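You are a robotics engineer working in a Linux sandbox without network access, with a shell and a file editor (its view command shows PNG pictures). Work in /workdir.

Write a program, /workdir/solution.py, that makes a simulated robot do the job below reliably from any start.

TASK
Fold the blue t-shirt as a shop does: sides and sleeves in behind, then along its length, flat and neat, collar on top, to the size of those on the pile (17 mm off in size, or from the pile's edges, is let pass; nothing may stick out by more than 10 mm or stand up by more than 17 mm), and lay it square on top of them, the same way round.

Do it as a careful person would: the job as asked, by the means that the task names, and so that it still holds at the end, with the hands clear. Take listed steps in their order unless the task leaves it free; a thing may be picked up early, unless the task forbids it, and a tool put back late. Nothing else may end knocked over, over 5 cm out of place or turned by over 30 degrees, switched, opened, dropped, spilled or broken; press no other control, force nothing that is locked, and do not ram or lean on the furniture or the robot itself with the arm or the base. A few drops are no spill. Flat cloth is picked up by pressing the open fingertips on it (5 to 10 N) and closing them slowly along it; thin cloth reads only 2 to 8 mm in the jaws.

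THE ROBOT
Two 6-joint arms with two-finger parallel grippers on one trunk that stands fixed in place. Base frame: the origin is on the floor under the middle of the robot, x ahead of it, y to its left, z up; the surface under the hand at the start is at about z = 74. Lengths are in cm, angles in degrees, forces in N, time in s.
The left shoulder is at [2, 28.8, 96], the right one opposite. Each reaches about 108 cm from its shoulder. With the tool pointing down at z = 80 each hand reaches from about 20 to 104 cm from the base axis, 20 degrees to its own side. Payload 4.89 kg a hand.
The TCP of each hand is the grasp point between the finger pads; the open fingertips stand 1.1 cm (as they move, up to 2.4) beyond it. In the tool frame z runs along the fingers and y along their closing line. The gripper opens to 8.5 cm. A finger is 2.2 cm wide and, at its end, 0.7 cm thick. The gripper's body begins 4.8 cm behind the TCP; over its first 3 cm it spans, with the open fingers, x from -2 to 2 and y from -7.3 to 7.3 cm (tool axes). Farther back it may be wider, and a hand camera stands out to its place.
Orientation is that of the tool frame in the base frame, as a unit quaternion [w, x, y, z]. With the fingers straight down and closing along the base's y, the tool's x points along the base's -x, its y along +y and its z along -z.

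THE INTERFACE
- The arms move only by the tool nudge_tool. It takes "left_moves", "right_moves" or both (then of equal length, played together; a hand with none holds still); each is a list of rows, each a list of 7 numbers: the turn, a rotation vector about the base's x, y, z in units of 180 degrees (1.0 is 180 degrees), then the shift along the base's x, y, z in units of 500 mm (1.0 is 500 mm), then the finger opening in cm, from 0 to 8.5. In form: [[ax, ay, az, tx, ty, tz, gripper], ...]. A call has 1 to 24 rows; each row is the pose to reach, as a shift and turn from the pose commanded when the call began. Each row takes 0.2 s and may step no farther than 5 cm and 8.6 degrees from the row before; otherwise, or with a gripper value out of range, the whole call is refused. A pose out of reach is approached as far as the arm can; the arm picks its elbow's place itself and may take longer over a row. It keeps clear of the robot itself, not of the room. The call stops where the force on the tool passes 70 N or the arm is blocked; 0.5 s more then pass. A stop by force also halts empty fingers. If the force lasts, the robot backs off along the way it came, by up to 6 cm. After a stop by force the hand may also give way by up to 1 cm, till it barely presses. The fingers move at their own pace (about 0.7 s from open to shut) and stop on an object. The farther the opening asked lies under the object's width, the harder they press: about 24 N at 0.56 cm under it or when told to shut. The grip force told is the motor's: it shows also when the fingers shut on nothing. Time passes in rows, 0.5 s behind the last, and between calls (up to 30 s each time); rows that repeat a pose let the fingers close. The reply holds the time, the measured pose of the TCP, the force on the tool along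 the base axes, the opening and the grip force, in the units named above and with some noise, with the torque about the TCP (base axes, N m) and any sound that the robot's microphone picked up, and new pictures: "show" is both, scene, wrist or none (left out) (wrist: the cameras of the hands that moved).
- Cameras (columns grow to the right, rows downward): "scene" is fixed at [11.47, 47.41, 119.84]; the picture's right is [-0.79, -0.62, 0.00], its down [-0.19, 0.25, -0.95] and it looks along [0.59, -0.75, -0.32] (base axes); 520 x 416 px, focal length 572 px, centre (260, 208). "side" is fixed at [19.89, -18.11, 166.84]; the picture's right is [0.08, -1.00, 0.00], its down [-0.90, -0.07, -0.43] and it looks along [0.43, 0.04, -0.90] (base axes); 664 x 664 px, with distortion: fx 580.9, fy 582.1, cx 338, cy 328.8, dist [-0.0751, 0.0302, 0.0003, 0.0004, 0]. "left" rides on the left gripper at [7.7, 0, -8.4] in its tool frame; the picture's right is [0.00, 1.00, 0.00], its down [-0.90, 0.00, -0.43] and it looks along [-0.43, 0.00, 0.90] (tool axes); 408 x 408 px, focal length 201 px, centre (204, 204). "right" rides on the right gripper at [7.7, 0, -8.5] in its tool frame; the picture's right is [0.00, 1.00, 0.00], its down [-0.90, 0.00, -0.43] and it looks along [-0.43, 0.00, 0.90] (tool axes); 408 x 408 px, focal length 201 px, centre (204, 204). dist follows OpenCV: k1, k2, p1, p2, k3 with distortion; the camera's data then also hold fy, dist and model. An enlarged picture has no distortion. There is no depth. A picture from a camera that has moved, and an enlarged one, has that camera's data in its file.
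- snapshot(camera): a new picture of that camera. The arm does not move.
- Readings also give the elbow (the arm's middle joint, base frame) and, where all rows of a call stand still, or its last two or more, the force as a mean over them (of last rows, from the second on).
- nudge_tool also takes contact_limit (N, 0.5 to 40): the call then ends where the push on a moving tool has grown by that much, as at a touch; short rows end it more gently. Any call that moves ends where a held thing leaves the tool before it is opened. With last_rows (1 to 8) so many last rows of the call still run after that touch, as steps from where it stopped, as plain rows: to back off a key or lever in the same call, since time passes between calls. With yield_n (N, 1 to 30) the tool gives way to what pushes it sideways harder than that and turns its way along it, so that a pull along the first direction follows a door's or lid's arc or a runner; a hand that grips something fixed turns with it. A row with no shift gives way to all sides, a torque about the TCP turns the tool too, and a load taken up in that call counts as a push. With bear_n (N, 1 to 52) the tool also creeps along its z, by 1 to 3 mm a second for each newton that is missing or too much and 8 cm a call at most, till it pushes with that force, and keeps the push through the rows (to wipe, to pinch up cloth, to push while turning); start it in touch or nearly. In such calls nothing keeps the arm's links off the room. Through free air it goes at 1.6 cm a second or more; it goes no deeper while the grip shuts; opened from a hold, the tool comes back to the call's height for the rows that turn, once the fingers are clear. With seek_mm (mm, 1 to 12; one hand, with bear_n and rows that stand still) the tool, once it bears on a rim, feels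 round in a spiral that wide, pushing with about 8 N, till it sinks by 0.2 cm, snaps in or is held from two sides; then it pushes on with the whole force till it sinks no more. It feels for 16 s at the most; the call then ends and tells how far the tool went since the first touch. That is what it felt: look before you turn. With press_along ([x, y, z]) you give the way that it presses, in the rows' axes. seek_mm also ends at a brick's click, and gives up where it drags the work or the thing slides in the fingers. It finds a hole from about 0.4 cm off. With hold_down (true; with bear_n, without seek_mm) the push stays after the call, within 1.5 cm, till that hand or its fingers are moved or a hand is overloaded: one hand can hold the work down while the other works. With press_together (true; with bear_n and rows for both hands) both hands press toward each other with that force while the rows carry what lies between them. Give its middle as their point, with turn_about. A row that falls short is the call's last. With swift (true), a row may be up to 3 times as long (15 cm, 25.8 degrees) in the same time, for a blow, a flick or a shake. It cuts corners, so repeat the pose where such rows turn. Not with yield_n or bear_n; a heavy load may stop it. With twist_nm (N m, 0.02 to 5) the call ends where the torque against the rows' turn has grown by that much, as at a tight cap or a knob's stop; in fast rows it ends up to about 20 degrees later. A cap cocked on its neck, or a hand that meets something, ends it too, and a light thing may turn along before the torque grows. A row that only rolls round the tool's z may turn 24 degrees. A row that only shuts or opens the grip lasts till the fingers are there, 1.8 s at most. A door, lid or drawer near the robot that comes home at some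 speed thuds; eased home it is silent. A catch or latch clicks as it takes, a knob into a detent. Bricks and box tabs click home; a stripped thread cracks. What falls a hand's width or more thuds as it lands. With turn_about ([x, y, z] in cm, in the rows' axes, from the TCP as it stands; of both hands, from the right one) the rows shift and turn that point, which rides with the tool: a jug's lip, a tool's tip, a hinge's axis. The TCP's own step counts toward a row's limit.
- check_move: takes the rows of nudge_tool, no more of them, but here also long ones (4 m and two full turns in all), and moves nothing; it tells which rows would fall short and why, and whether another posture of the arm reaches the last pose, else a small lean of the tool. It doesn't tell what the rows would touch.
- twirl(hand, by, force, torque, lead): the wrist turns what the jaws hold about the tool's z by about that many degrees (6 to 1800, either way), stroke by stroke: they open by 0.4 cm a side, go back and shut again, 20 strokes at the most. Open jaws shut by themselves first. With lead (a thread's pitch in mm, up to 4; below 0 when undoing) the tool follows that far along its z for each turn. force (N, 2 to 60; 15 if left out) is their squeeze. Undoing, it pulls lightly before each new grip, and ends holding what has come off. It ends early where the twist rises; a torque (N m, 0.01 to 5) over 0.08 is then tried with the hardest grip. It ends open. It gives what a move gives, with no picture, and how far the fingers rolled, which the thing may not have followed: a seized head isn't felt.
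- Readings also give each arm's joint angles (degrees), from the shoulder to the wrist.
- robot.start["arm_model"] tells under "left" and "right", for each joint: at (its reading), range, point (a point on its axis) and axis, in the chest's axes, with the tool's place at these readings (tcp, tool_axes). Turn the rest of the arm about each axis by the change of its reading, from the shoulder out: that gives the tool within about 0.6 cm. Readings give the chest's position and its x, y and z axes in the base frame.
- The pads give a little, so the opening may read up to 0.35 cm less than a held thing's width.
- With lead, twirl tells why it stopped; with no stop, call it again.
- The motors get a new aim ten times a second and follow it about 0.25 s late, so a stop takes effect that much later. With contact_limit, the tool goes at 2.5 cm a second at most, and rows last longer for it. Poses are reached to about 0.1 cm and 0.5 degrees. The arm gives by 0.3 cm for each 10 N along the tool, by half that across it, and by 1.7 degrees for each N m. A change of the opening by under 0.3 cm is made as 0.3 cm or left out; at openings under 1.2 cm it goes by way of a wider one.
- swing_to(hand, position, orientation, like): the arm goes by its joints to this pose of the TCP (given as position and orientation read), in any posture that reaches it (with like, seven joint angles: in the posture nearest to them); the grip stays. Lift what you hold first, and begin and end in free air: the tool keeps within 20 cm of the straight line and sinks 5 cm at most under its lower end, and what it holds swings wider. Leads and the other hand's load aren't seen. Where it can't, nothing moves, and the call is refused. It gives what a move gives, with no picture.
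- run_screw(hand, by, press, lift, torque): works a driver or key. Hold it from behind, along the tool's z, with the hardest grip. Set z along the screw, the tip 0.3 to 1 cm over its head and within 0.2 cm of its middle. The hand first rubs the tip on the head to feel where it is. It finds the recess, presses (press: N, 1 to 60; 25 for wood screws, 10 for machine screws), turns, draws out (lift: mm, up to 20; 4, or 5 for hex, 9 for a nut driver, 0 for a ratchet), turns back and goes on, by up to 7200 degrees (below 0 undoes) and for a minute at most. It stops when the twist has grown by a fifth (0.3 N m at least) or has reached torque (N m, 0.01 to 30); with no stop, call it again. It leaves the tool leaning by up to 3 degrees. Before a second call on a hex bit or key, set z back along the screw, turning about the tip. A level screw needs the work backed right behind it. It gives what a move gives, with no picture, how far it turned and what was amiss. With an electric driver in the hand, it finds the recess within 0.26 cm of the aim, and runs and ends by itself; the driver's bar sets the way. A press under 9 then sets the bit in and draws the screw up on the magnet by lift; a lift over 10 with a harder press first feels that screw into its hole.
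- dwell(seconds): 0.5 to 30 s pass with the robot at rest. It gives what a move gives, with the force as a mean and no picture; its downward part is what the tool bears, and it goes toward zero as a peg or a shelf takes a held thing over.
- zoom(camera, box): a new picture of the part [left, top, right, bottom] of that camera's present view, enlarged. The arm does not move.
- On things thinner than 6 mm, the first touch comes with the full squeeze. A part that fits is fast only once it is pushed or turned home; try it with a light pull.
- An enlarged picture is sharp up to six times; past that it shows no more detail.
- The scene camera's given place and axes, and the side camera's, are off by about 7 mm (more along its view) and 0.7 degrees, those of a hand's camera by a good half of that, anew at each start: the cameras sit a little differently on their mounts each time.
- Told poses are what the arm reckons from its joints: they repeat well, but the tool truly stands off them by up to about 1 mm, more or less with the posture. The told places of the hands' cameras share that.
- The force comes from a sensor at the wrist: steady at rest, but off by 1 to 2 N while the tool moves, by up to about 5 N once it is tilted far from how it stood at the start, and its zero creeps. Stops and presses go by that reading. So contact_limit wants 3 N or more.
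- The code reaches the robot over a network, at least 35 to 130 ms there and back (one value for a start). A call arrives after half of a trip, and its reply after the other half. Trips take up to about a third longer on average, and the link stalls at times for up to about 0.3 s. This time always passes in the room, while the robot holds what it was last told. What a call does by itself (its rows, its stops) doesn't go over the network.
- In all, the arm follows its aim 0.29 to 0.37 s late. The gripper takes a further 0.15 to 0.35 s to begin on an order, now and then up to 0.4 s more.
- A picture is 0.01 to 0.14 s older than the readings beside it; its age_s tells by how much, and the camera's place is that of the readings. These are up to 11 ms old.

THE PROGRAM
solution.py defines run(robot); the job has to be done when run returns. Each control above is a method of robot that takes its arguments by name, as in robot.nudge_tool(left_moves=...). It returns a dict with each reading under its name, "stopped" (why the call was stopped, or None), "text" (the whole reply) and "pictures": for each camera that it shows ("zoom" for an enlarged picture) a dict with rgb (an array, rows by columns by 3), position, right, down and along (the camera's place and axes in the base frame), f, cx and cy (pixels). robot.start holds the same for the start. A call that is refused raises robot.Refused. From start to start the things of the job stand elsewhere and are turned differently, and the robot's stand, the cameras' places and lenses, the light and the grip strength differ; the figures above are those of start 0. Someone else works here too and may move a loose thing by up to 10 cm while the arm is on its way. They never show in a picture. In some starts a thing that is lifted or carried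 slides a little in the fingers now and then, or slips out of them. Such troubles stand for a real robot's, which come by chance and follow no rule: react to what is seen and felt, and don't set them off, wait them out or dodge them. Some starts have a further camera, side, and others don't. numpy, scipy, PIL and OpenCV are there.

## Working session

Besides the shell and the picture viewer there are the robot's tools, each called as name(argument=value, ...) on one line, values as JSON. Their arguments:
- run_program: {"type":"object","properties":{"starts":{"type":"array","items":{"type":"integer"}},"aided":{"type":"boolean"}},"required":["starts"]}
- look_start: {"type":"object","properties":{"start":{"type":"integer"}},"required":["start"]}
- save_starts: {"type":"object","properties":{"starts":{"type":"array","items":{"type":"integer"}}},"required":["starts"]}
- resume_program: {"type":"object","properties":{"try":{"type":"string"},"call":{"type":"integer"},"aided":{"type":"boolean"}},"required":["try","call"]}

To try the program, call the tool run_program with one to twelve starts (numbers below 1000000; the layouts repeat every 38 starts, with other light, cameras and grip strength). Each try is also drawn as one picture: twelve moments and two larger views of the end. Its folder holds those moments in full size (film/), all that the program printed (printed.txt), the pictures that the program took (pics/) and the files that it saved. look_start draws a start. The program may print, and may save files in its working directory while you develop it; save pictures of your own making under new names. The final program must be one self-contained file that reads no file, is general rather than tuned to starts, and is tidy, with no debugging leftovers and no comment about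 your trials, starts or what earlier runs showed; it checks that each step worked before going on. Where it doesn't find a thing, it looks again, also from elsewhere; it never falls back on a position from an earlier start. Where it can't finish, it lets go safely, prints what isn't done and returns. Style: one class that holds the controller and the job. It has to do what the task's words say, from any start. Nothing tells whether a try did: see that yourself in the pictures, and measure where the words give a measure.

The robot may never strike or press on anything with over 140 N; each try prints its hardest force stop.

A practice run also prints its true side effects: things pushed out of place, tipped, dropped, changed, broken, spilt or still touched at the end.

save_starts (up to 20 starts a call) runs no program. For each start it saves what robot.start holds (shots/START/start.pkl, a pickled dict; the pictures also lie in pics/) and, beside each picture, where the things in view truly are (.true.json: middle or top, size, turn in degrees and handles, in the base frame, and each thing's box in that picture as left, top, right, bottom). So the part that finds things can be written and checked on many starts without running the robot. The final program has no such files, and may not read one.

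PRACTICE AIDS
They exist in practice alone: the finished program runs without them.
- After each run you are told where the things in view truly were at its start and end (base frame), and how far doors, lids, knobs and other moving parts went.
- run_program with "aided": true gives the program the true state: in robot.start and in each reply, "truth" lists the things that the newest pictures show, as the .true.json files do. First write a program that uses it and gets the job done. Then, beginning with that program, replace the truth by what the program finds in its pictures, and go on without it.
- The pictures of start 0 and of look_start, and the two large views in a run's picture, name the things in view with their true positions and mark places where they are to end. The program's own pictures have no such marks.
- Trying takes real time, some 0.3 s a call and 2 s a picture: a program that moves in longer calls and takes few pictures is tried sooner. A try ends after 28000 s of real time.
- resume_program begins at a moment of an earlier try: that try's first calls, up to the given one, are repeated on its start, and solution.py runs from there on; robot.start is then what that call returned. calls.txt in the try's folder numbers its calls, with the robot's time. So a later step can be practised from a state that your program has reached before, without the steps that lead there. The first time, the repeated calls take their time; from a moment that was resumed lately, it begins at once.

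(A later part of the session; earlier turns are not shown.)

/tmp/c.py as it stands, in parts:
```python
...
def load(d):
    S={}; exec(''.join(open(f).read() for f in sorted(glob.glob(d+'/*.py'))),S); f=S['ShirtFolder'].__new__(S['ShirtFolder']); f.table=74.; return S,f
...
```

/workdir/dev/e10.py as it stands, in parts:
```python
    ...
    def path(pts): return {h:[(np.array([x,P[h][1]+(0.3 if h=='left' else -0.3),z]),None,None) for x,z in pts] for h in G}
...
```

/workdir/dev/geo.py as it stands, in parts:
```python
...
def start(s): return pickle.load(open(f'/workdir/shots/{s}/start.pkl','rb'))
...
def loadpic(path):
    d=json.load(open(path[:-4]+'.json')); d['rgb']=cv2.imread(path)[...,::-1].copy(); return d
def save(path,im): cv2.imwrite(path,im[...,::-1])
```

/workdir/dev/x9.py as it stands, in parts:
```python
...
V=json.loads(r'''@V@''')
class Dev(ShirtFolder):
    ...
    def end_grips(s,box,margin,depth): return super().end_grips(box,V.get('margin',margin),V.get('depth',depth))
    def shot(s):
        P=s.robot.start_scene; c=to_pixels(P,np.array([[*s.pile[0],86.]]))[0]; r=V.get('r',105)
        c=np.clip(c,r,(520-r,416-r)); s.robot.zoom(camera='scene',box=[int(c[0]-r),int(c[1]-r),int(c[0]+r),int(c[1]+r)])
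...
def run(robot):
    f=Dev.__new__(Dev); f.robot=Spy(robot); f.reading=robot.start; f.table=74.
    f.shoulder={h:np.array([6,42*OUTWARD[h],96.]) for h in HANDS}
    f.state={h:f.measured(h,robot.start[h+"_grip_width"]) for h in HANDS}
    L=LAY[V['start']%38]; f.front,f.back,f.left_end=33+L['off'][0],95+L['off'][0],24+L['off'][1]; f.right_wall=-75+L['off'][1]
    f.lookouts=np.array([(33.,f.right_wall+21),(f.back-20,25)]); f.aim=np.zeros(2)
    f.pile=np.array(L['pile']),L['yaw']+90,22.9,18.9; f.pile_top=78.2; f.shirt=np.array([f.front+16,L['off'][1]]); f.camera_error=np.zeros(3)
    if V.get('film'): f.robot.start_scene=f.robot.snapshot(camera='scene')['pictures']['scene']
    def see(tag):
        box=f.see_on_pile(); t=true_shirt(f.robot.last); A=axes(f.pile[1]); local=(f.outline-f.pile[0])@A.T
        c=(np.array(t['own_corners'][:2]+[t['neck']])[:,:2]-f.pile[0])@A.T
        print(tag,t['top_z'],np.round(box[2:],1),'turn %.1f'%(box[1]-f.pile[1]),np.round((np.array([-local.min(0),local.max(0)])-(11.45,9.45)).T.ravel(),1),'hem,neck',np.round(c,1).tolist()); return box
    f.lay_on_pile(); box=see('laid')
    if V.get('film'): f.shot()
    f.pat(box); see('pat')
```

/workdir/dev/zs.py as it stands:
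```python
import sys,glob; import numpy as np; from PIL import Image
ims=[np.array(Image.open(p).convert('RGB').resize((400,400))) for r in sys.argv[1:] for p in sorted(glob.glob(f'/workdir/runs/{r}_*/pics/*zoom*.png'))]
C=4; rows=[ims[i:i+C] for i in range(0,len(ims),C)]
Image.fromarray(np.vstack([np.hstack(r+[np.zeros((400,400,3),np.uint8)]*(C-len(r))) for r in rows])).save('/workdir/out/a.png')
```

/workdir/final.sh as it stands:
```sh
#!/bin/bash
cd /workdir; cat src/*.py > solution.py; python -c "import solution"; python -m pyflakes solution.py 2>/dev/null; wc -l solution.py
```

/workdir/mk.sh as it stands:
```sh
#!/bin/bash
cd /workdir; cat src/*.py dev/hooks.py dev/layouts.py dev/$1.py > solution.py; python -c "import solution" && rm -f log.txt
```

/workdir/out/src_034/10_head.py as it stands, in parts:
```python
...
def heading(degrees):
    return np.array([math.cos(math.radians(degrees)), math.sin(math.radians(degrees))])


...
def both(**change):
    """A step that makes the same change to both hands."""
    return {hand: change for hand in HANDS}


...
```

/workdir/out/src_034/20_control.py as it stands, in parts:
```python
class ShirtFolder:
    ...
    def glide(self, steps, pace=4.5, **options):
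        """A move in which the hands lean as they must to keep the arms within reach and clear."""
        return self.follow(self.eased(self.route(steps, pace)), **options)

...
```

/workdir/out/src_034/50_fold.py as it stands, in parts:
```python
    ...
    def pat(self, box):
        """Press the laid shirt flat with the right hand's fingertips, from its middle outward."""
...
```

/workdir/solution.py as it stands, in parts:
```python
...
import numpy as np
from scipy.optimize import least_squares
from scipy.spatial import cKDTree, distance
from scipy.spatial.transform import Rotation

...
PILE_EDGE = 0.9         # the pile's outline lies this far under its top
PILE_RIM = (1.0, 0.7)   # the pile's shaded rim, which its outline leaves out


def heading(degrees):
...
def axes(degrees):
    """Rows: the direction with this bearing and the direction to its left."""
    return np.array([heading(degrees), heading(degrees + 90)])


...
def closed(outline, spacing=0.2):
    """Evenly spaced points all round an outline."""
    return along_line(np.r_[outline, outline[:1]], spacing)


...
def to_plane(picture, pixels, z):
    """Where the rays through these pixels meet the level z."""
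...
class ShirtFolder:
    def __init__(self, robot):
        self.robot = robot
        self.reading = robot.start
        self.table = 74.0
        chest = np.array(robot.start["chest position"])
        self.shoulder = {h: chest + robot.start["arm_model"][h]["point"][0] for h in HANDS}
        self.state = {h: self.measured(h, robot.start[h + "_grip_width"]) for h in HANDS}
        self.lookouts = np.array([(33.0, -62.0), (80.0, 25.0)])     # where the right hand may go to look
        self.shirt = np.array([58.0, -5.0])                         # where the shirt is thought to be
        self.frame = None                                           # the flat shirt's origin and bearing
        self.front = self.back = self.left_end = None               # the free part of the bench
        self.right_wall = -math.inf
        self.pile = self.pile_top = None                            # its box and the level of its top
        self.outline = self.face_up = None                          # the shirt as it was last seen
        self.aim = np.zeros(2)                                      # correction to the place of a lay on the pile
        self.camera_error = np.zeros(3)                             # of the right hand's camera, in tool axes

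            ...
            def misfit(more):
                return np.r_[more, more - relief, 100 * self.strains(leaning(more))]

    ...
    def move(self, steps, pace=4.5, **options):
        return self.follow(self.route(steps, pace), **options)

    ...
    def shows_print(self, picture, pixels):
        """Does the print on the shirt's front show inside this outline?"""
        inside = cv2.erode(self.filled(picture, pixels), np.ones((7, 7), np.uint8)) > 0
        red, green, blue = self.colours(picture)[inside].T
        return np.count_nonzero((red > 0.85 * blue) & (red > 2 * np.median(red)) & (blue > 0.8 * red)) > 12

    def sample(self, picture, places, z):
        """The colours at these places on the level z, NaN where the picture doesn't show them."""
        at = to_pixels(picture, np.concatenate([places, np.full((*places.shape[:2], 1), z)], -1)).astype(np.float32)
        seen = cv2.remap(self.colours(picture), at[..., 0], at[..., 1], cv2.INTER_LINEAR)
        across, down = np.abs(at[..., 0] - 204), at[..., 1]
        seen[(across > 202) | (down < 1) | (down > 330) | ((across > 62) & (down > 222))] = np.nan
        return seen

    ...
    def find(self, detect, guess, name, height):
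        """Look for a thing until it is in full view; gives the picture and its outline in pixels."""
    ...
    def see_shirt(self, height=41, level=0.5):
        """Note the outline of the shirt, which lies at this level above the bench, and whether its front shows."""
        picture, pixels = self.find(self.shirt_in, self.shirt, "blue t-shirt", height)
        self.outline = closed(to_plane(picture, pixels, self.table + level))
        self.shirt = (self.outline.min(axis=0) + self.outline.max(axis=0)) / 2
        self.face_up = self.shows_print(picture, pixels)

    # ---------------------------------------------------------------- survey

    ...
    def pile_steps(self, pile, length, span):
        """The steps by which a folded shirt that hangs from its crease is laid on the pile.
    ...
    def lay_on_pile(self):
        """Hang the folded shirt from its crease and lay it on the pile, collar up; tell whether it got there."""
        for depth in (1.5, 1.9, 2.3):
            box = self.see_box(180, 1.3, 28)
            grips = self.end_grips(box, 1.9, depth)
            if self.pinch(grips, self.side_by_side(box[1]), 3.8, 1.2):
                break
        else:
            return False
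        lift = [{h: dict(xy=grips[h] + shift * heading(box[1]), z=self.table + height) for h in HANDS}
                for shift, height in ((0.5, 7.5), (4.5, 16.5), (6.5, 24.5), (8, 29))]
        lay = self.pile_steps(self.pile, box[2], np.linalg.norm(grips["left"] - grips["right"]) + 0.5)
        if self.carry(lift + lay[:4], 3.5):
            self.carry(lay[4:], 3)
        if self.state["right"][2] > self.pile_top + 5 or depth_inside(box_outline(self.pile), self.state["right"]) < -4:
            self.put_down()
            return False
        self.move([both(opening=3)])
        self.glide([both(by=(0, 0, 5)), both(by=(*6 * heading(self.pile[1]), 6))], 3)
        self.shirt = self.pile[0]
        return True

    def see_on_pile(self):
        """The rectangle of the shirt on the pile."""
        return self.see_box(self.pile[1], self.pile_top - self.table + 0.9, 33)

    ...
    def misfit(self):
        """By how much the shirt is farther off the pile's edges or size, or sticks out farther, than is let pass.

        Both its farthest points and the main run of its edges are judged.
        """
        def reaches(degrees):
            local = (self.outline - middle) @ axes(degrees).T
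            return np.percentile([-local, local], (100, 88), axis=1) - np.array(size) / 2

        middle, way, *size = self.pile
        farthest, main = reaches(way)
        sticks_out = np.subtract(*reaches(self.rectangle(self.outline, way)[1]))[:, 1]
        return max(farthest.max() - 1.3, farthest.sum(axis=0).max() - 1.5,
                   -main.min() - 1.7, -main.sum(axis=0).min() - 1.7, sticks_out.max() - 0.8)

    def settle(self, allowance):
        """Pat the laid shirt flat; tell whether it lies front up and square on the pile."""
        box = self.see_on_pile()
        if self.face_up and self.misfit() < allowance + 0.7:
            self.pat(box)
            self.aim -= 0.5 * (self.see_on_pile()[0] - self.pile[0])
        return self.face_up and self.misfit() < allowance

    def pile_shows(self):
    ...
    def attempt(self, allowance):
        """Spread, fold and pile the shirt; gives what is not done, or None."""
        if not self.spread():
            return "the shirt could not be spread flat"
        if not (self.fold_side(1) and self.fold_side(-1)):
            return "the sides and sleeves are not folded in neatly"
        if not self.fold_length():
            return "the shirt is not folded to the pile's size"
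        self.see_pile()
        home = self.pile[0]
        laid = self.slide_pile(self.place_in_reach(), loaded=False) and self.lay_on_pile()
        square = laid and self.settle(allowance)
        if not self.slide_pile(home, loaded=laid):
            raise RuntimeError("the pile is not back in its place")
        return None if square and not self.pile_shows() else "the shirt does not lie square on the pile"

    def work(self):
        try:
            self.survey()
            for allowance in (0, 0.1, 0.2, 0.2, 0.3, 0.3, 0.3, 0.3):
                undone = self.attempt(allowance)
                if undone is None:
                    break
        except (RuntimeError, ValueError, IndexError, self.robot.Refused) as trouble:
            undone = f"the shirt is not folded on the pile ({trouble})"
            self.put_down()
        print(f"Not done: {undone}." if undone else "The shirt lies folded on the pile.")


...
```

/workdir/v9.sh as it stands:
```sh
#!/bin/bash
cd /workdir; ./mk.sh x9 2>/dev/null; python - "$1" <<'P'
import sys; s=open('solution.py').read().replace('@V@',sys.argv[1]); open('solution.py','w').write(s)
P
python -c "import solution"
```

View /workdir/out/a.png

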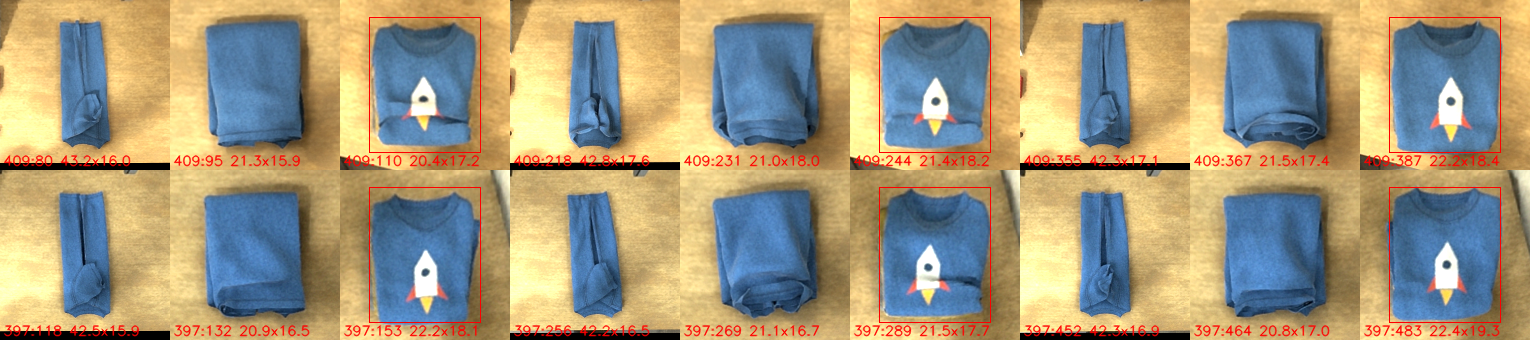

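```bash
cd /workdir && ./v9.sh '{"start":409,"film":1,"r":90}'
```

```text
(no output)
```

resume_program(try="034_start409", call=70, aided=true)

```text
start 409: the program ran to its end; ended at 221 s after 30 calls; force stops 0; side effects: none; picture: runs/035_start409/film.png
truly, at the start (base frame, cm): blue t-shirt middle [57.2, -6.5, 76.6], its own corners (two of the hem, then the upper outer ends) [[58.7, -7.7, 74.1], [57.4, -1.1, 74.1], [56.6, 3.0, 74.5], [61.0, -15.6, 74.1]], the middle of its top edge [61.1, 4.4, 74.1], 24% lying open; folded yellow t-shirt middle [45.6, -44.4, 77.1], turned -75.0 degrees; folded grey t-shirt middle [46.5, -43.2, 75.0], turned -78.0 degrees; scrap tray middle [57.5, 34.0, 75.1], turned -94.0 degrees; worn drive wheel middle [40.5, 30.0, 74.8], turned -90.0 degrees; new drive wheel middle [44.5, 37.0, 74.8], turned -90.0 degrees
truly, at the end (base frame, cm): blue t-shirt middle [45.4, -45.2, 79.4], its own corners (two of the hem, then the upper outer ends) [[53.5, -36.8, 78.6], [53.2, -46.2, 78.6], [50.8, -42.0, 79.2], [48.8, -48.5, 79.2]], the middle of its top edge [57.0, -41.6, 78.1], 27% lying open; folded yellow t-shirt middle [45.6, -44.5, 77.1], turned -75.0 degrees; folded grey t-shirt middle [46.6, -43.2, 75.0], turned -78.0 degrees; worn drive wheel middle [40.5, 30.0, 74.8], turned -90.0 degrees
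laid 81.9 [21.3 17.4] turn -0.4 [-1.9  0.5 -0.7 -0.7] hem,neck [[9.4, 5.3], [6.5, -4.0], [11.3, -0.6]]
pat 81.4 [22.3 17.4] turn 0.3 [-1.3  0.9 -0.8 -0.5] hem,neck [[9.6, 5.3], [6.9, -3.7], [11.7, -0.2]]
```

```bash
cd /workdir && python dev/zs.py 035 && grep -E "pinch|glide" runs/035_start409/log.txt | cut -c1-200 | head -20
```

```text
[5] nudg follow<glide t=173 |l [55.2, 6.6, 77.7] F1 w3.64 g0 |r [55.9, -5.8, 77.6] F1 w3.81 g0
[6] nudg pinch<lay_on_pile t=176 |l [55.3, 6.6, 77.4] F7 w0.53 g34 |r [56.0, -5.8, 77.3] F6 w0.56 g34
[7] nudg follow<glide t=180 |l [49.2, -3.0, 104.6] F1 w0.49 g34 |r [50.4, -15.6, 104.5] F2 w0.56 g34
[8] nudg follow<glide t=183 |l [55.7, -34.7, 103.0] F2 w0.45 g34 |r [59.2, -47.4, 103.1] F3 w0.56 g33
[10] nudg follow<glide t=184 |l [55.7, -34.8, 101.0] F2 w0.45 g34 |r [59.2, -47.5, 101.0] F3 w0.56 g34
[12] nudg follow<glide t=186 |l [53.0, -35.7, 97.6] F1 w0.45 g34 |r [56.2, -48.3, 97.5] F2 w0.56 g34
[14] nudg follow<glide t=188 |l [47.9, -37.0, 92.0] F2 w0.45 g34 |r [51.1, -49.6, 92.1] F2 w0.56 g34
[16] nudg follow<glide t=189 |l [41.8, -38.6, 85.0] F2 w0.45 g34 |r [44.9, -51.4, 84.9] F2 w0.56 g34
[18] nudg follow<glide t=191 |l [36.6, -40.0, 82.2] F3 w0.45 g34 |r [39.9, -52.7, 82.2] F3 w0.53 g34
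[21] nudg follow<glide t=194 |l [42.5, -38.5, 93.1] F1 w3.04 g0 |r [45.6, -51.2, 93.1] F1 w3.04 g0
[25] nudg follow<glide t=203 |r [52.8, -42.5, 85.7] F1 w3.04 g0
[26] nudg follow<glide t=208 |r [37.8, -40.6, 81.5] F3 w3.04 g0
[27] nudg follow<glide t=213 |r [53.6, -48.2, 85.7] F1 w3.04 g0
[28] nudg follow<glide t=218 |r [40.7, -51.6, 85.7] F0 w3.04 g0
```

View /workdir/out/a.png

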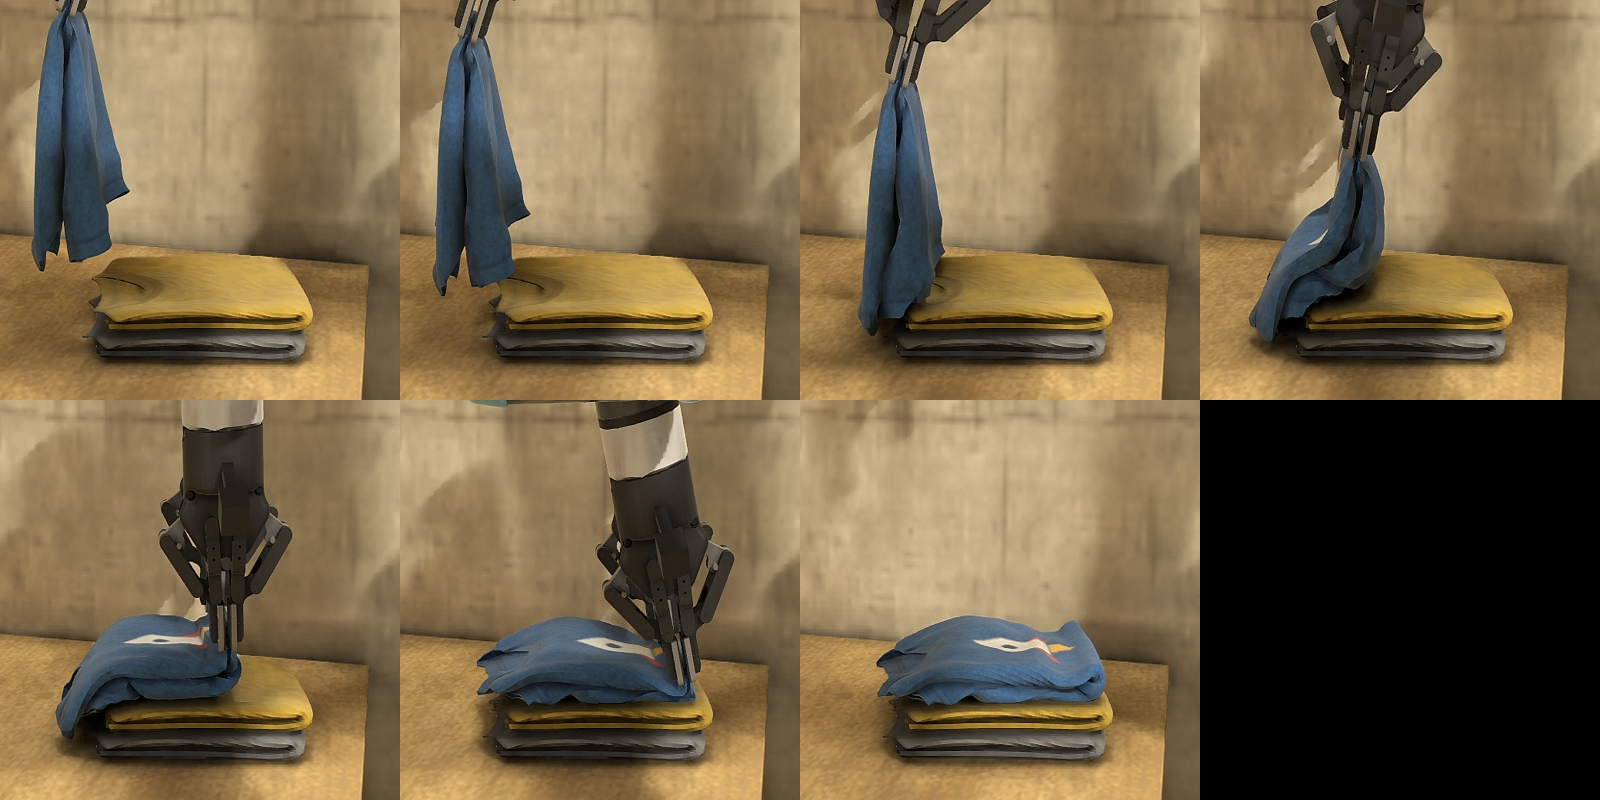

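```bash
cd /workdir && python - <<'EOF'
s=open('dev/x9.py').read()
s=s.replace('''    def shot(s):''','''    def glide(s,steps,pace=4.5,**o):
        import sys
        if sys._getframe(1).f_code.co_name=='lay_on_pile' and 'sweep' in V:
            w=heading(s.pile[1]); steps=[both(by=(*(a*w),b)) for a,b in V['sweep']]; pace=V.get('pace',3)
        return super().glide(steps,pace,**o)
    def shot(s):''')
s=s.replace("if V.get('film'): f.robot.start_scene","if V.get('film') or V.get('shot'): f.robot.start_scene").replace("if V.get('film'): f.shot()","if V.get('film') or V.get('shot'): f.shot()")
s=s.replace("    f.pat(box); see('pat')","    if V.get('pat',1): f.pat(box); see('pat')")
open('dev/x9.py','w').write(s)
EOF
./v9.sh '{"start":409,"shot":1,"r":70,"pat":0,"sweep":[[-0.5,0.8],[-3,0.5],[0,4],[6,5.7]]}'
```

```text
(no output)
```

resume_program(try="034_start409", call=70, aided=true)

```text
start 409: the program ran to its end; ended at 196 s after 14 calls; force stops 0; side effects: none; picture: runs/036_start409/film.png
truly, at the start (base frame, cm): blue t-shirt middle [57.2, -6.5, 76.6], its own corners (two of the hem, then the upper outer ends) [[58.7, -7.7, 74.1], [57.4, -1.1, 74.1], [56.6, 3.0, 74.5], [61.0, -15.6, 74.1]], the middle of its top edge [61.1, 4.4, 74.1], 24% lying open; folded yellow t-shirt middle [45.6, -44.4, 77.1], turned -75.0 degrees; folded grey t-shirt middle [46.5, -43.2, 75.0], turned -78.0 degrees; scrap tray middle [57.5, 34.0, 75.1], turned -94.0 degrees; worn drive wheel middle [40.5, 30.0, 74.8], turned -90.0 degrees; new drive wheel middle [44.5, 37.0, 74.8], turned -90.0 degrees
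truly, at the end (base frame, cm): blue t-shirt middle [45.3, -45.2, 79.6], its own corners (two of the hem, then the upper outer ends) [[53.5, -36.9, 78.6], [52.2, -46.7, 80.1], [50.5, -42.2, 79.2], [48.9, -48.4, 79.2]], the middle of its top edge [56.7, -42.1, 78.2], 26% lying open; folded yellow t-shirt middle [45.6, -44.5, 77.1], turned -75.0 degrees; folded grey t-shirt middle [46.6, -43.2, 75.0], turned -78.0 degrees; worn drive wheel middle [40.5, 30.0, 74.8], turned -90.0 degrees
laid 81.7 [21.8 17.5] turn 0.2 [-1.4  0.4 -0.6 -0.6] hem,neck [[9.6, 5.2], [5.8, -3.9], [11.3, -0.7]]
```

```bash
cd /workdir && cat > dev/t44.py <<'EOF'
# zoom pictures and the last hand picture of these runs
import sys,glob; import numpy as np; from PIL import Image
ims=[]
for r in sys.argv[1:]:
    d=glob.glob(f'/workdir/runs/{r}_*')[0]
    ims.append(np.array(Image.open(sorted(glob.glob(d+'/pics/*zoom*.png'))[-1]).convert('RGB').resize((400,400))))
    im=Image.open(sorted(glob.glob(d+'/pics/*right.png'))[-1]).convert('RGB').crop((104,35,304,235)).resize((400,400),Image.BICUBIC); ims.append(np.array(im))
C=4; rows=[ims[i:i+C] for i in range(0,len(ims),C)]
Image.fromarray(np.vstack([np.hstack(r+[np.zeros((400,400,3),np.uint8)]*(C-len(r))) for r in rows])).save('/workdir/out/a.png')
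EOF
python dev/t44.py 035 036
```

```text
(no output)
```

View /workdir/out/a.png

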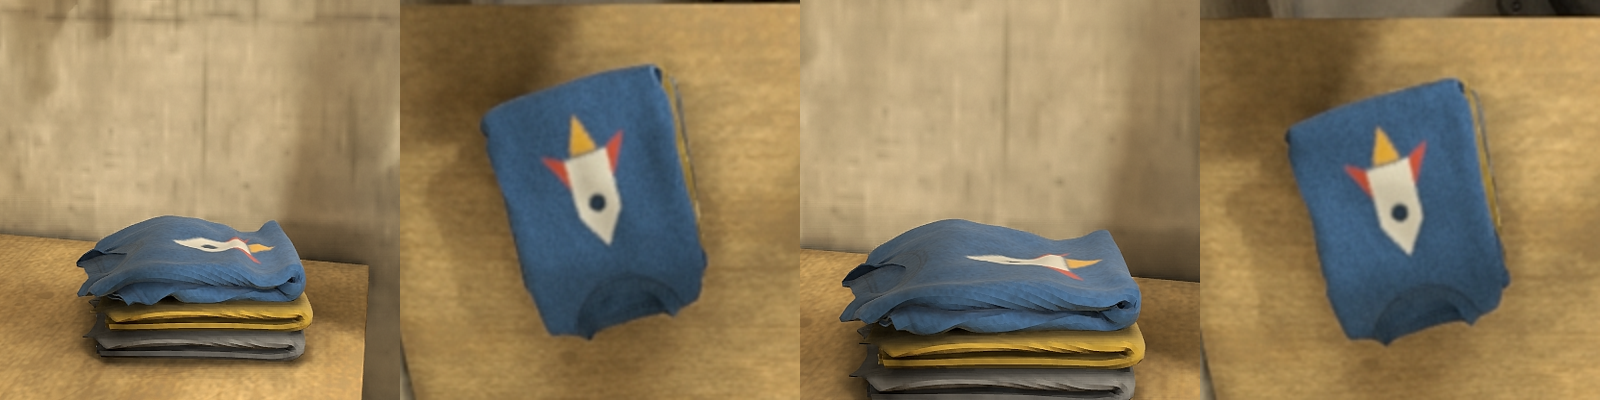

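```bash
cd /workdir && cat dev/ed.py && ls src && python - <<'EOF'
import sys; sys.path.insert(0,'dev')
import glob
def sub(a,b):
    hits=[f for f in sorted(glob.glob('src/*.py')) if a in open(f).read()]
    assert len(hits)==1 and open(hits[0]).read().count(a)==1,(a,hits)
    s=open(hits[0]).read().replace(a,b); open(hits[0],'w').write(s)
sub('''from scipy.optimize import least_squares
''','''from scipy.optimize import least_squares
from scipy.signal import convolve2d
''')
sub('''        self.outline = self.face_up = None                          # the shirt as it was last seen
''','''        self.picture = self.outline = self.face_up = None           # the shirt as it was last seen
''')
sub('''        picture, pixels = self.find(self.shirt_in, self.shirt, "blue t-shirt", height)
        self.outline = closed(to_plane(picture, pixels, self.table + level))
''','''        self.picture, pixels = self.find(self.shirt_in, self.shirt, "blue t-shirt", height)
        self.outline = closed(to_plane(self.picture, pixels, self.table + level))
''')
sub('''self.shows_print(picture, pixels)

    # ---''','''self.shows_print(self.picture, pixels)

    # ---''')
sub('''        self.move([both(opening=3)])
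        self.glide([both(by=(0, 0, 5)), both(by=(*6 * heading(self.pile[1]), 6))], 3)
        self.shirt = self.pile[0]
        return True
''','''        self.release_crease(lay[-1]["right"]["lean"])
        self.shirt = self.pile[0]
        return True

    def release_crease(self, lean):
        """Let go of the crease so that it falls away from the collar.

        Fingers that point a little back hold it toward the collar, and so brush it back as they leave.
        Those that point far back do so by rising.
        """
        ahead = heading(self.pile[1])
        brush = -np.interp(lean @ ahead, (-28, -20, -3, 3), (0, 3, 3, 0)) * ahead
        self.move([both(opening=3)])
        self.glide([both(by=(*brush / 6, 0.8)), both(by=(*brush, 0.5)), both(by=(0, 0, 3.7)),
                    both(by=(*6 * ahead, 6))], 3)
''')
sub('''        farthest, main = reaches(way)
''','''        farthest, main = reaches(way)
        farthest[1, 0] += COLLAR_DROOP
''')
sub('''PILE_RIM = (1.0, 0.7)   # the pile's shaded rim, which its outline leaves out
''','''PILE_RIM = (1.0, 0.7)   # the pile's shaded rim, which its outline leaves out
COLLAR_DROOP = 0.3      # on the pile the collar's points hang low, and so lie farther out than they look
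''')
sub('''    def settle(self, allowance):
        """Pat the laid shirt flat; tell whether it lies front up and square on the pile."""
        box = self.see_on_pile()
        if self.face_up and self.misfit() < allowance + 0.7:
            self.pat(box)
            self.aim -= 0.5 * (self.see_on_pile()[0] - self.pile[0])
        return self.face_up and self.misfit() < allowance
''','''    def pleated(self, box):
        """Does a sharp step in shade run across the laid shirt, clear of its collar and its print?"""
        middle, way, length, width = box
        local = np.meshgrid(np.arange(1.5, length - 7.5, 0.2) - length / 2, np.arange(1.7, width - 1.7, 0.2) - width / 2)
        seen = self.sample(self.picture, middle + np.stack(local, -1) @ axes(way), self.pile_top + 1.8)
        shade, redness = np.log(seen.sum(axis=-1)), seen[..., 0] / seen[..., 2]
        printed = (redness > 1.5 * np.nanmedian(redness)).astype(np.uint8)
        shade[cv2.dilate(printed, np.ones((9, 9), np.uint8)) > 0] = np.nan
        return np.any(np.abs(convolve2d(shade, np.tile((1, 0, 0, 0, 0, -1), (11, 1)) / 11, "valid")) > 0.36)

    def settle(self, allowance):
        """Pat the laid shirt flat; tell whether it lies front up, smooth and square on the pile."""
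        box = self.see_on_pile()
        if self.face_up and self.misfit() < allowance + 0.7:
            self.pat(box)
            box = self.see_on_pile()
            self.aim -= 0.5 * (box[0] - self.pile[0])
        return self.face_up and self.misfit() < allowance and not self.pleated(box)
''')
sub('''(0, 0.1, 0.2, 0.2, 0.3, 0.3, 0.3, 0.3)''','''(0, 0, 0.1, 0.1, 0.2, 0.2, 0.3, 0.3)''')
sub('''"the shirt does not lie square on the pile"''','''"the shirt does not lie flat and square on the pile"''')
EOF
./final.sh; awk 'length>120{print FILENAME": "FNR": "length}' solution.py
cat > dev/t45.py <<'EOF'
import sys,re,glob,os,pickle; sys.path[:0]=['/workdir','/workdir/dev']; os.chdir('/tmp')
import numpy as np, cv2
from geo import *
src=''.join(open(f).read() for f in sorted(glob.glob('/workdir/src/*.py'))); S={}; exec(src,S); exec(open('/workdir/dev/layouts.py').read(),S)
class R: pass
r=R(); r.start=start(0); f=S['ShirtFolder'](r); f.pile_top=78.2
for l in pickle.load(open('/workdir/out/lays.pkl','rb')):
    f.picture=loadpic(l['path']); f.outline,f.pile=l['outline'],l['pile']
    if f.pleated(l['box']): print('pleat',l['run'],l['s'])
    if l['run']=='034': print(l['s'],l['last'],'%.2f'%f.misfit(),end='; ')
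print()
o=[]
for k in range(38):
    L=S['LAY'][k]; p=(np.array(L['pile']),L['yaw']+90,22.7,18.7); o.append((round(float(f.pile_steps(p,21.8,14)[-1]['right']['lean']@S['heading'](p[1]))),k,L['pile'],p[1]))
for x in sorted(o): print(x)
EOF
python dev/t45.py
```

```text
def sub(path, pairs):
    path='/workdir/src/'+path
    t=open(path).read()
    for a,b in pairs:
        assert t.count(a)==1,(path,a,t.count(a))
        t=t.replace(a,b)
    open(path,'w').write(t)
def replace_def(path,name,text):
    import re
    path='/workdir/src/'+path
    t=open(path).read()
    m=re.search(r'(    @staticmethod\n)?    def '+name+r'\(.*?\n(?=\n    (def |@|# ---)|\n\ndef |\n?\Z)',t,re.S)
    assert m,name
    open(path,'w').write(t[:m.start()]+text+t[m.end():])
10_head.py
20_control.py
30_eyes.py
40_spread.py
50_fold.py
1127 solution.pyTraceback (most recent call last):
  File "<stdin>", line 19, in <module>
  File "<stdin>", line 5, in sub
AssertionError: ('self.shows_print(picture, pixels)\n\n    # ---', [])
Traceback (most recent call last):
  File "/workdir/dev/t45.py", line 9, in <module>
    if f.pleated(l['box']): print('pleat',l['run'],l['s'])
       ^^^^^^^^^
AttributeError: 'ShirtFolder' object has no attribute 'pleated'. Did you mean: 'placed'?
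```

```bash
cd /workdir && python - <<'EOF'
import glob
def sub(a,b):
    hits=[f for f in sorted(glob.glob('src/*.py')) if a in open(f).read()]
    assert len(hits)==1 and open(hits[0]).read().count(a)==1,(a,hits)
    s=open(hits[0]).read().replace(a,b); open(hits[0],'w').write(s)
sub('''self.face_up = self.shows_print(picture, pixels)''','''self.face_up = self.shows_print(self.picture, pixels)''')
sub('''        self.move([both(opening=3)])
        self.glide([both(by=(0, 0, 5)), both(by=(*6 * heading(self.pile[1]), 6))], 3)
        self.shirt = self.pile[0]
        return True
''','''        self.release_crease(lay[-1]["right"]["lean"])
        self.shirt = self.pile[0]
        return True

    def release_crease(self, lean):
        """Let go of the crease so that it falls away from the collar.

        Fingers that point a little back hold it toward the collar, so they brush it back as they leave.
        Fingers that point far back do the same just by rising.
        """
        ahead = heading(self.pile[1])
        brush = -np.interp(lean @ ahead, (-28, -20, -3, 3), (0, 3, 3, 0)) * ahead
        self.move([both(opening=3)])
        self.glide([both(by=(*brush / 6, 0.8)), both(by=(*brush, 0.5)), both(by=(0, 0, 3.7)),
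                    both(by=(*6 * ahead, 6))], 3)
''')
sub('''        farthest, main = reaches(way)
''','''        farthest, main = reaches(way)
        farthest[1, 0] += COLLAR_DROOP
''')
sub('''PILE_RIM = (1.0, 0.7)   # the pile's shaded rim, which its outline leaves out
''','''PILE_RIM = (1.0, 0.7)   # the pile's shaded rim, which its outline leaves out
COLLAR_DROOP = 0.3      # on the pile the collar's points hang low, and so lie farther out than they look
''')
sub('''    def settle(self, allowance):
        """Pat the laid shirt flat; tell whether it lies front up and square on the pile."""
        box = self.see_on_pile()
        if self.face_up and self.misfit() < allowance + 0.7:
            self.pat(box)
            self.aim -= 0.5 * (self.see_on_pile()[0] - self.pile[0])
        return self.face_up and self.misfit() < allowance
''','''    def pleated(self, box):
        """Does a sharp step in shade run across the laid shirt, clear of its collar and its print?"""
        middle, way, length, width = box
        us, vs = np.arange(1.5, length - 7.5, 0.2) - length / 2, np.arange(1.7, width - 1.7, 0.2) - width / 2
        seen = self.sample(self.picture, middle + np.stack(np.meshgrid(us, vs), -1) @ axes(way), self.pile_top + 1.8)
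        shade, redness = np.log(seen.sum(axis=-1)), seen[..., 0] / seen[..., 2]
        printed = (redness > 1.5 * np.nanmedian(redness)).astype(np.uint8)
        shade[cv2.dilate(printed, np.ones((9, 9), np.uint8)) > 0] = np.nan
        return np.any(np.abs(convolve2d(shade, np.tile((1, 0, 0, 0, 0, -1), (11, 1)) / 11, "valid")) > 0.36)

    def settle(self, allowance):
        """Pat the laid shirt flat; tell whether it lies front up, smooth and square on the pile."""
        box = self.see_on_pile()
        if self.face_up and self.misfit() < allowance + 0.7:
            self.pat(box)
            box = self.see_on_pile()
            self.aim -= 0.5 * (box[0] - self.pile[0])
        return self.face_up and self.misfit() < allowance and not self.pleated(box)
''')
sub('''(0, 0.1, 0.2, 0.2, 0.3, 0.3, 0.3, 0.3)''','''(0, 0, 0.1, 0.1, 0.2, 0.2, 0.3, 0.3)''')
sub('''"the shirt does not lie square on the pile"''','''"the shirt does not lie flat and square on the pile"''')
EOF
./final.sh; awk 'length>120{print FILENAME": "FNR": "length}' solution.py; diff out/solution_034.py solution.py | head -120; python dev/t45.py
```

```text
1151 solution.py
11a12
> from scipy.signal import convolve2d
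48a50
> COLLAR_DROOP = 0.3      # on the pile the collar's points hang low, and so lie farther out than they look
166c168
<         self.outline = self.face_up = None                          # the shirt as it was last seen
---
>         self.picture = self.outline = self.face_up = None           # the shirt as it was last seen
618,619c620,621
<         picture, pixels = self.find(self.shirt_in, self.shirt, "blue t-shirt", height)
<         self.outline = closed(to_plane(picture, pixels, self.table + level))
---
>         self.picture, pixels = self.find(self.shirt_in, self.shirt, "blue t-shirt", height)
>         self.outline = closed(to_plane(self.picture, pixels, self.table + level))
621c623
<         self.face_up = self.shows_print(picture, pixels)
---
>         self.face_up = self.shows_print(self.picture, pixels)
1044,1045c1046
<         self.move([both(opening=3)])
<         self.glide([both(by=(0, 0, 5)), both(by=(*6 * heading(self.pile[1]), 6))], 3)
---
>         self.release_crease(lay[-1]["right"]["lean"])
1048a1050,1061
>     def release_crease(self, lean):
>         """Let go of the crease so that it falls away from the collar.
> 
>         Fingers that point a little back hold it toward the collar, so they brush it back as they leave.
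>         Fingers that point far back do the same just by rising.
>         """
>         ahead = heading(self.pile[1])
>         brush = -np.interp(lean @ ahead, (-28, -20, -3, 3), (0, 3, 3, 0)) * ahead
>         self.move([both(opening=3)])
>         self.glide([both(by=(*brush / 6, 0.8)), both(by=(*brush, 0.5)), both(by=(0, 0, 3.7)),
>                     both(by=(*6 * ahead, 6))], 3)
> 
1075a1089
>         farthest[1, 0] += COLLAR_DROOP
1079a1094,1103
>     def pleated(self, box):
>         """Does a sharp step in shade run across the laid shirt, clear of its collar and its print?"""
>         middle, way, length, width = box
>         us, vs = np.arange(1.5, length - 7.5, 0.2) - length / 2, np.arange(1.7, width - 1.7, 0.2) - width / 2
>         seen = self.sample(self.picture, middle + np.stack(np.meshgrid(us, vs), -1) @ axes(way), self.pile_top + 1.8)
>         shade, redness = np.log(seen.sum(axis=-1)), seen[..., 0] / seen[..., 2]
>         printed = (redness > 1.5 * np.nanmedian(redness)).astype(np.uint8)
>         shade[cv2.dilate(printed, np.ones((9, 9), np.uint8)) > 0] = np.nan
>         return np.any(np.abs(convolve2d(shade, np.tile((1, 0, 0, 0, 0, -1), (11, 1)) / 11, "valid")) > 0.36)
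> 
1081c1105
<         """Pat the laid shirt flat; tell whether it lies front up and square on the pile."""
---
>         """Pat the laid shirt flat; tell whether it lies front up, smooth and square on the pile."""
1085,1086c1109,1111
<             self.aim -= 0.5 * (self.see_on_pile()[0] - self.pile[0])
<         return self.face_up and self.misfit() < allowance
---
>             box = self.see_on_pile()
>             self.aim -= 0.5 * (box[0] - self.pile[0])
>         return self.face_up and self.misfit() < allowance and not self.pleated(box)
1110c1135
<         return None if square and not self.pile_shows() else "the shirt does not lie square on the pile"
---
>         return None if square and not self.pile_shows() else "the shirt does not lie flat and square on the pile"
1115c1140
<             for allowance in (0, 0.1, 0.2, 0.2, 0.3, 0.3, 0.3, 0.3):
---
>             for allowance in (0, 0, 0.1, 0.1, 0.2, 0.2, 0.3, 0.3):
pleat 032 359
381 True -0.10; 384 True -0.34; 386 True 0.02; 387 False 0.25; 387 True 0.16; 391 True -0.06; 396 False 0.60; 396 True -0.24; 397 False 0.29; pleat 034 397
397 False 0.65; 397 True 0.18; 400 True -0.41; 402 True -0.29; 405 True -0.17; pleat 034 409
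409 False 1.32; pleat 034 409
409 False 0.80; 409 True 0.15; 416 True -0.36; 
(-28, 6, [39.2, -47.7], -4.0)
(-27, 15, [37.2, -33.1], 21.0)
(-22, 8, [44.8, -30.7], -26.0)
(-19, 17, [45.5, -46.1], -14.0)
(-15, 19, [44.9, -25.0], 9.0)
(-15, 20, [47.4, -38.4], -11.0)
(-14, 32, [46.4, -48.9], 1.0)
(-12, 29, [45.6, -44.4], 15.0)
(-10, 22, [50.8, -35.8], -25.0)
(-8, 1, [45.3, -35.0], 28.0)
(-8, 14, [51.8, -51.2], -21.0)
(-7, 25, [47.2, -33.3], 21.0)
(-6, 11, [48.8, -45.7], 15.0)
(-5, 16, [53.5, -40.9], -28.0)
(-2, 30, [55.1, -45.8], -31.0)
(1, 2, [54.2, -45.6], 2.0)
(3, 33, [52.5, -30.7], 18.0)
(5, 0, [52.7, -51.0], 28.0)
(5, 3, [60.1, -28.1], 15.0)
(5, 4, [68.4, -33.5], 23.0)
(5, 5, [56.5, -28.9], 33.0)
(5, 7, [59.3, -25.7], -3.0)
(5, 9, [74.0, -38.9], 17.0)
(5, 10, [68.7, -34.6], 13.0)
(5, 12, [52.2, -37.1], 34.0)
(5, 13, [67.6, -42.6], 31.0)
(5, 18, [69.1, -28.7], -29.0)
(5, 21, [58.1, -71.7], -24.0)
(5, 23, [78.0, -35.7], -22.0)
(5, 24, [61.6, -30.9], -29.0)
(5, 26, [68.4, -38.9], -1.0)
(5, 27, [67.7, -53.5], 32.0)
(5, 28, [77.0, -39.2], -21.0)
(5, 31, [64.8, -38.3], 7.0)
(5, 34, [62.0, -27.6], 15.0)
(5, 35, [56.3, -36.0], 16.0)
(5, 36, [52.8, -42.7], 22.0)
(5, 37, [69.5, -39.7], 16.0)
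```

```bash
cd /workdir && ./mk.sh x7 && timeout 400 python dev/mock.py 17 6 2>&1 | tail -8; ./final.sh; python -m pyflakes solution.py 2>&1 | head; tail -5 solution.py
```

```text
The shirt lies folded on the pile.
17 time 330 left 0
The shirt lies folded on the pile.
6 time 171 left 7
1151 solution.py
python3.13: No module named pyflakes
        print(f"Not done: {undone}." if undone else "The shirt lies folded on the pile.")


def run(robot):
    ShirtFolder(robot).work()
```

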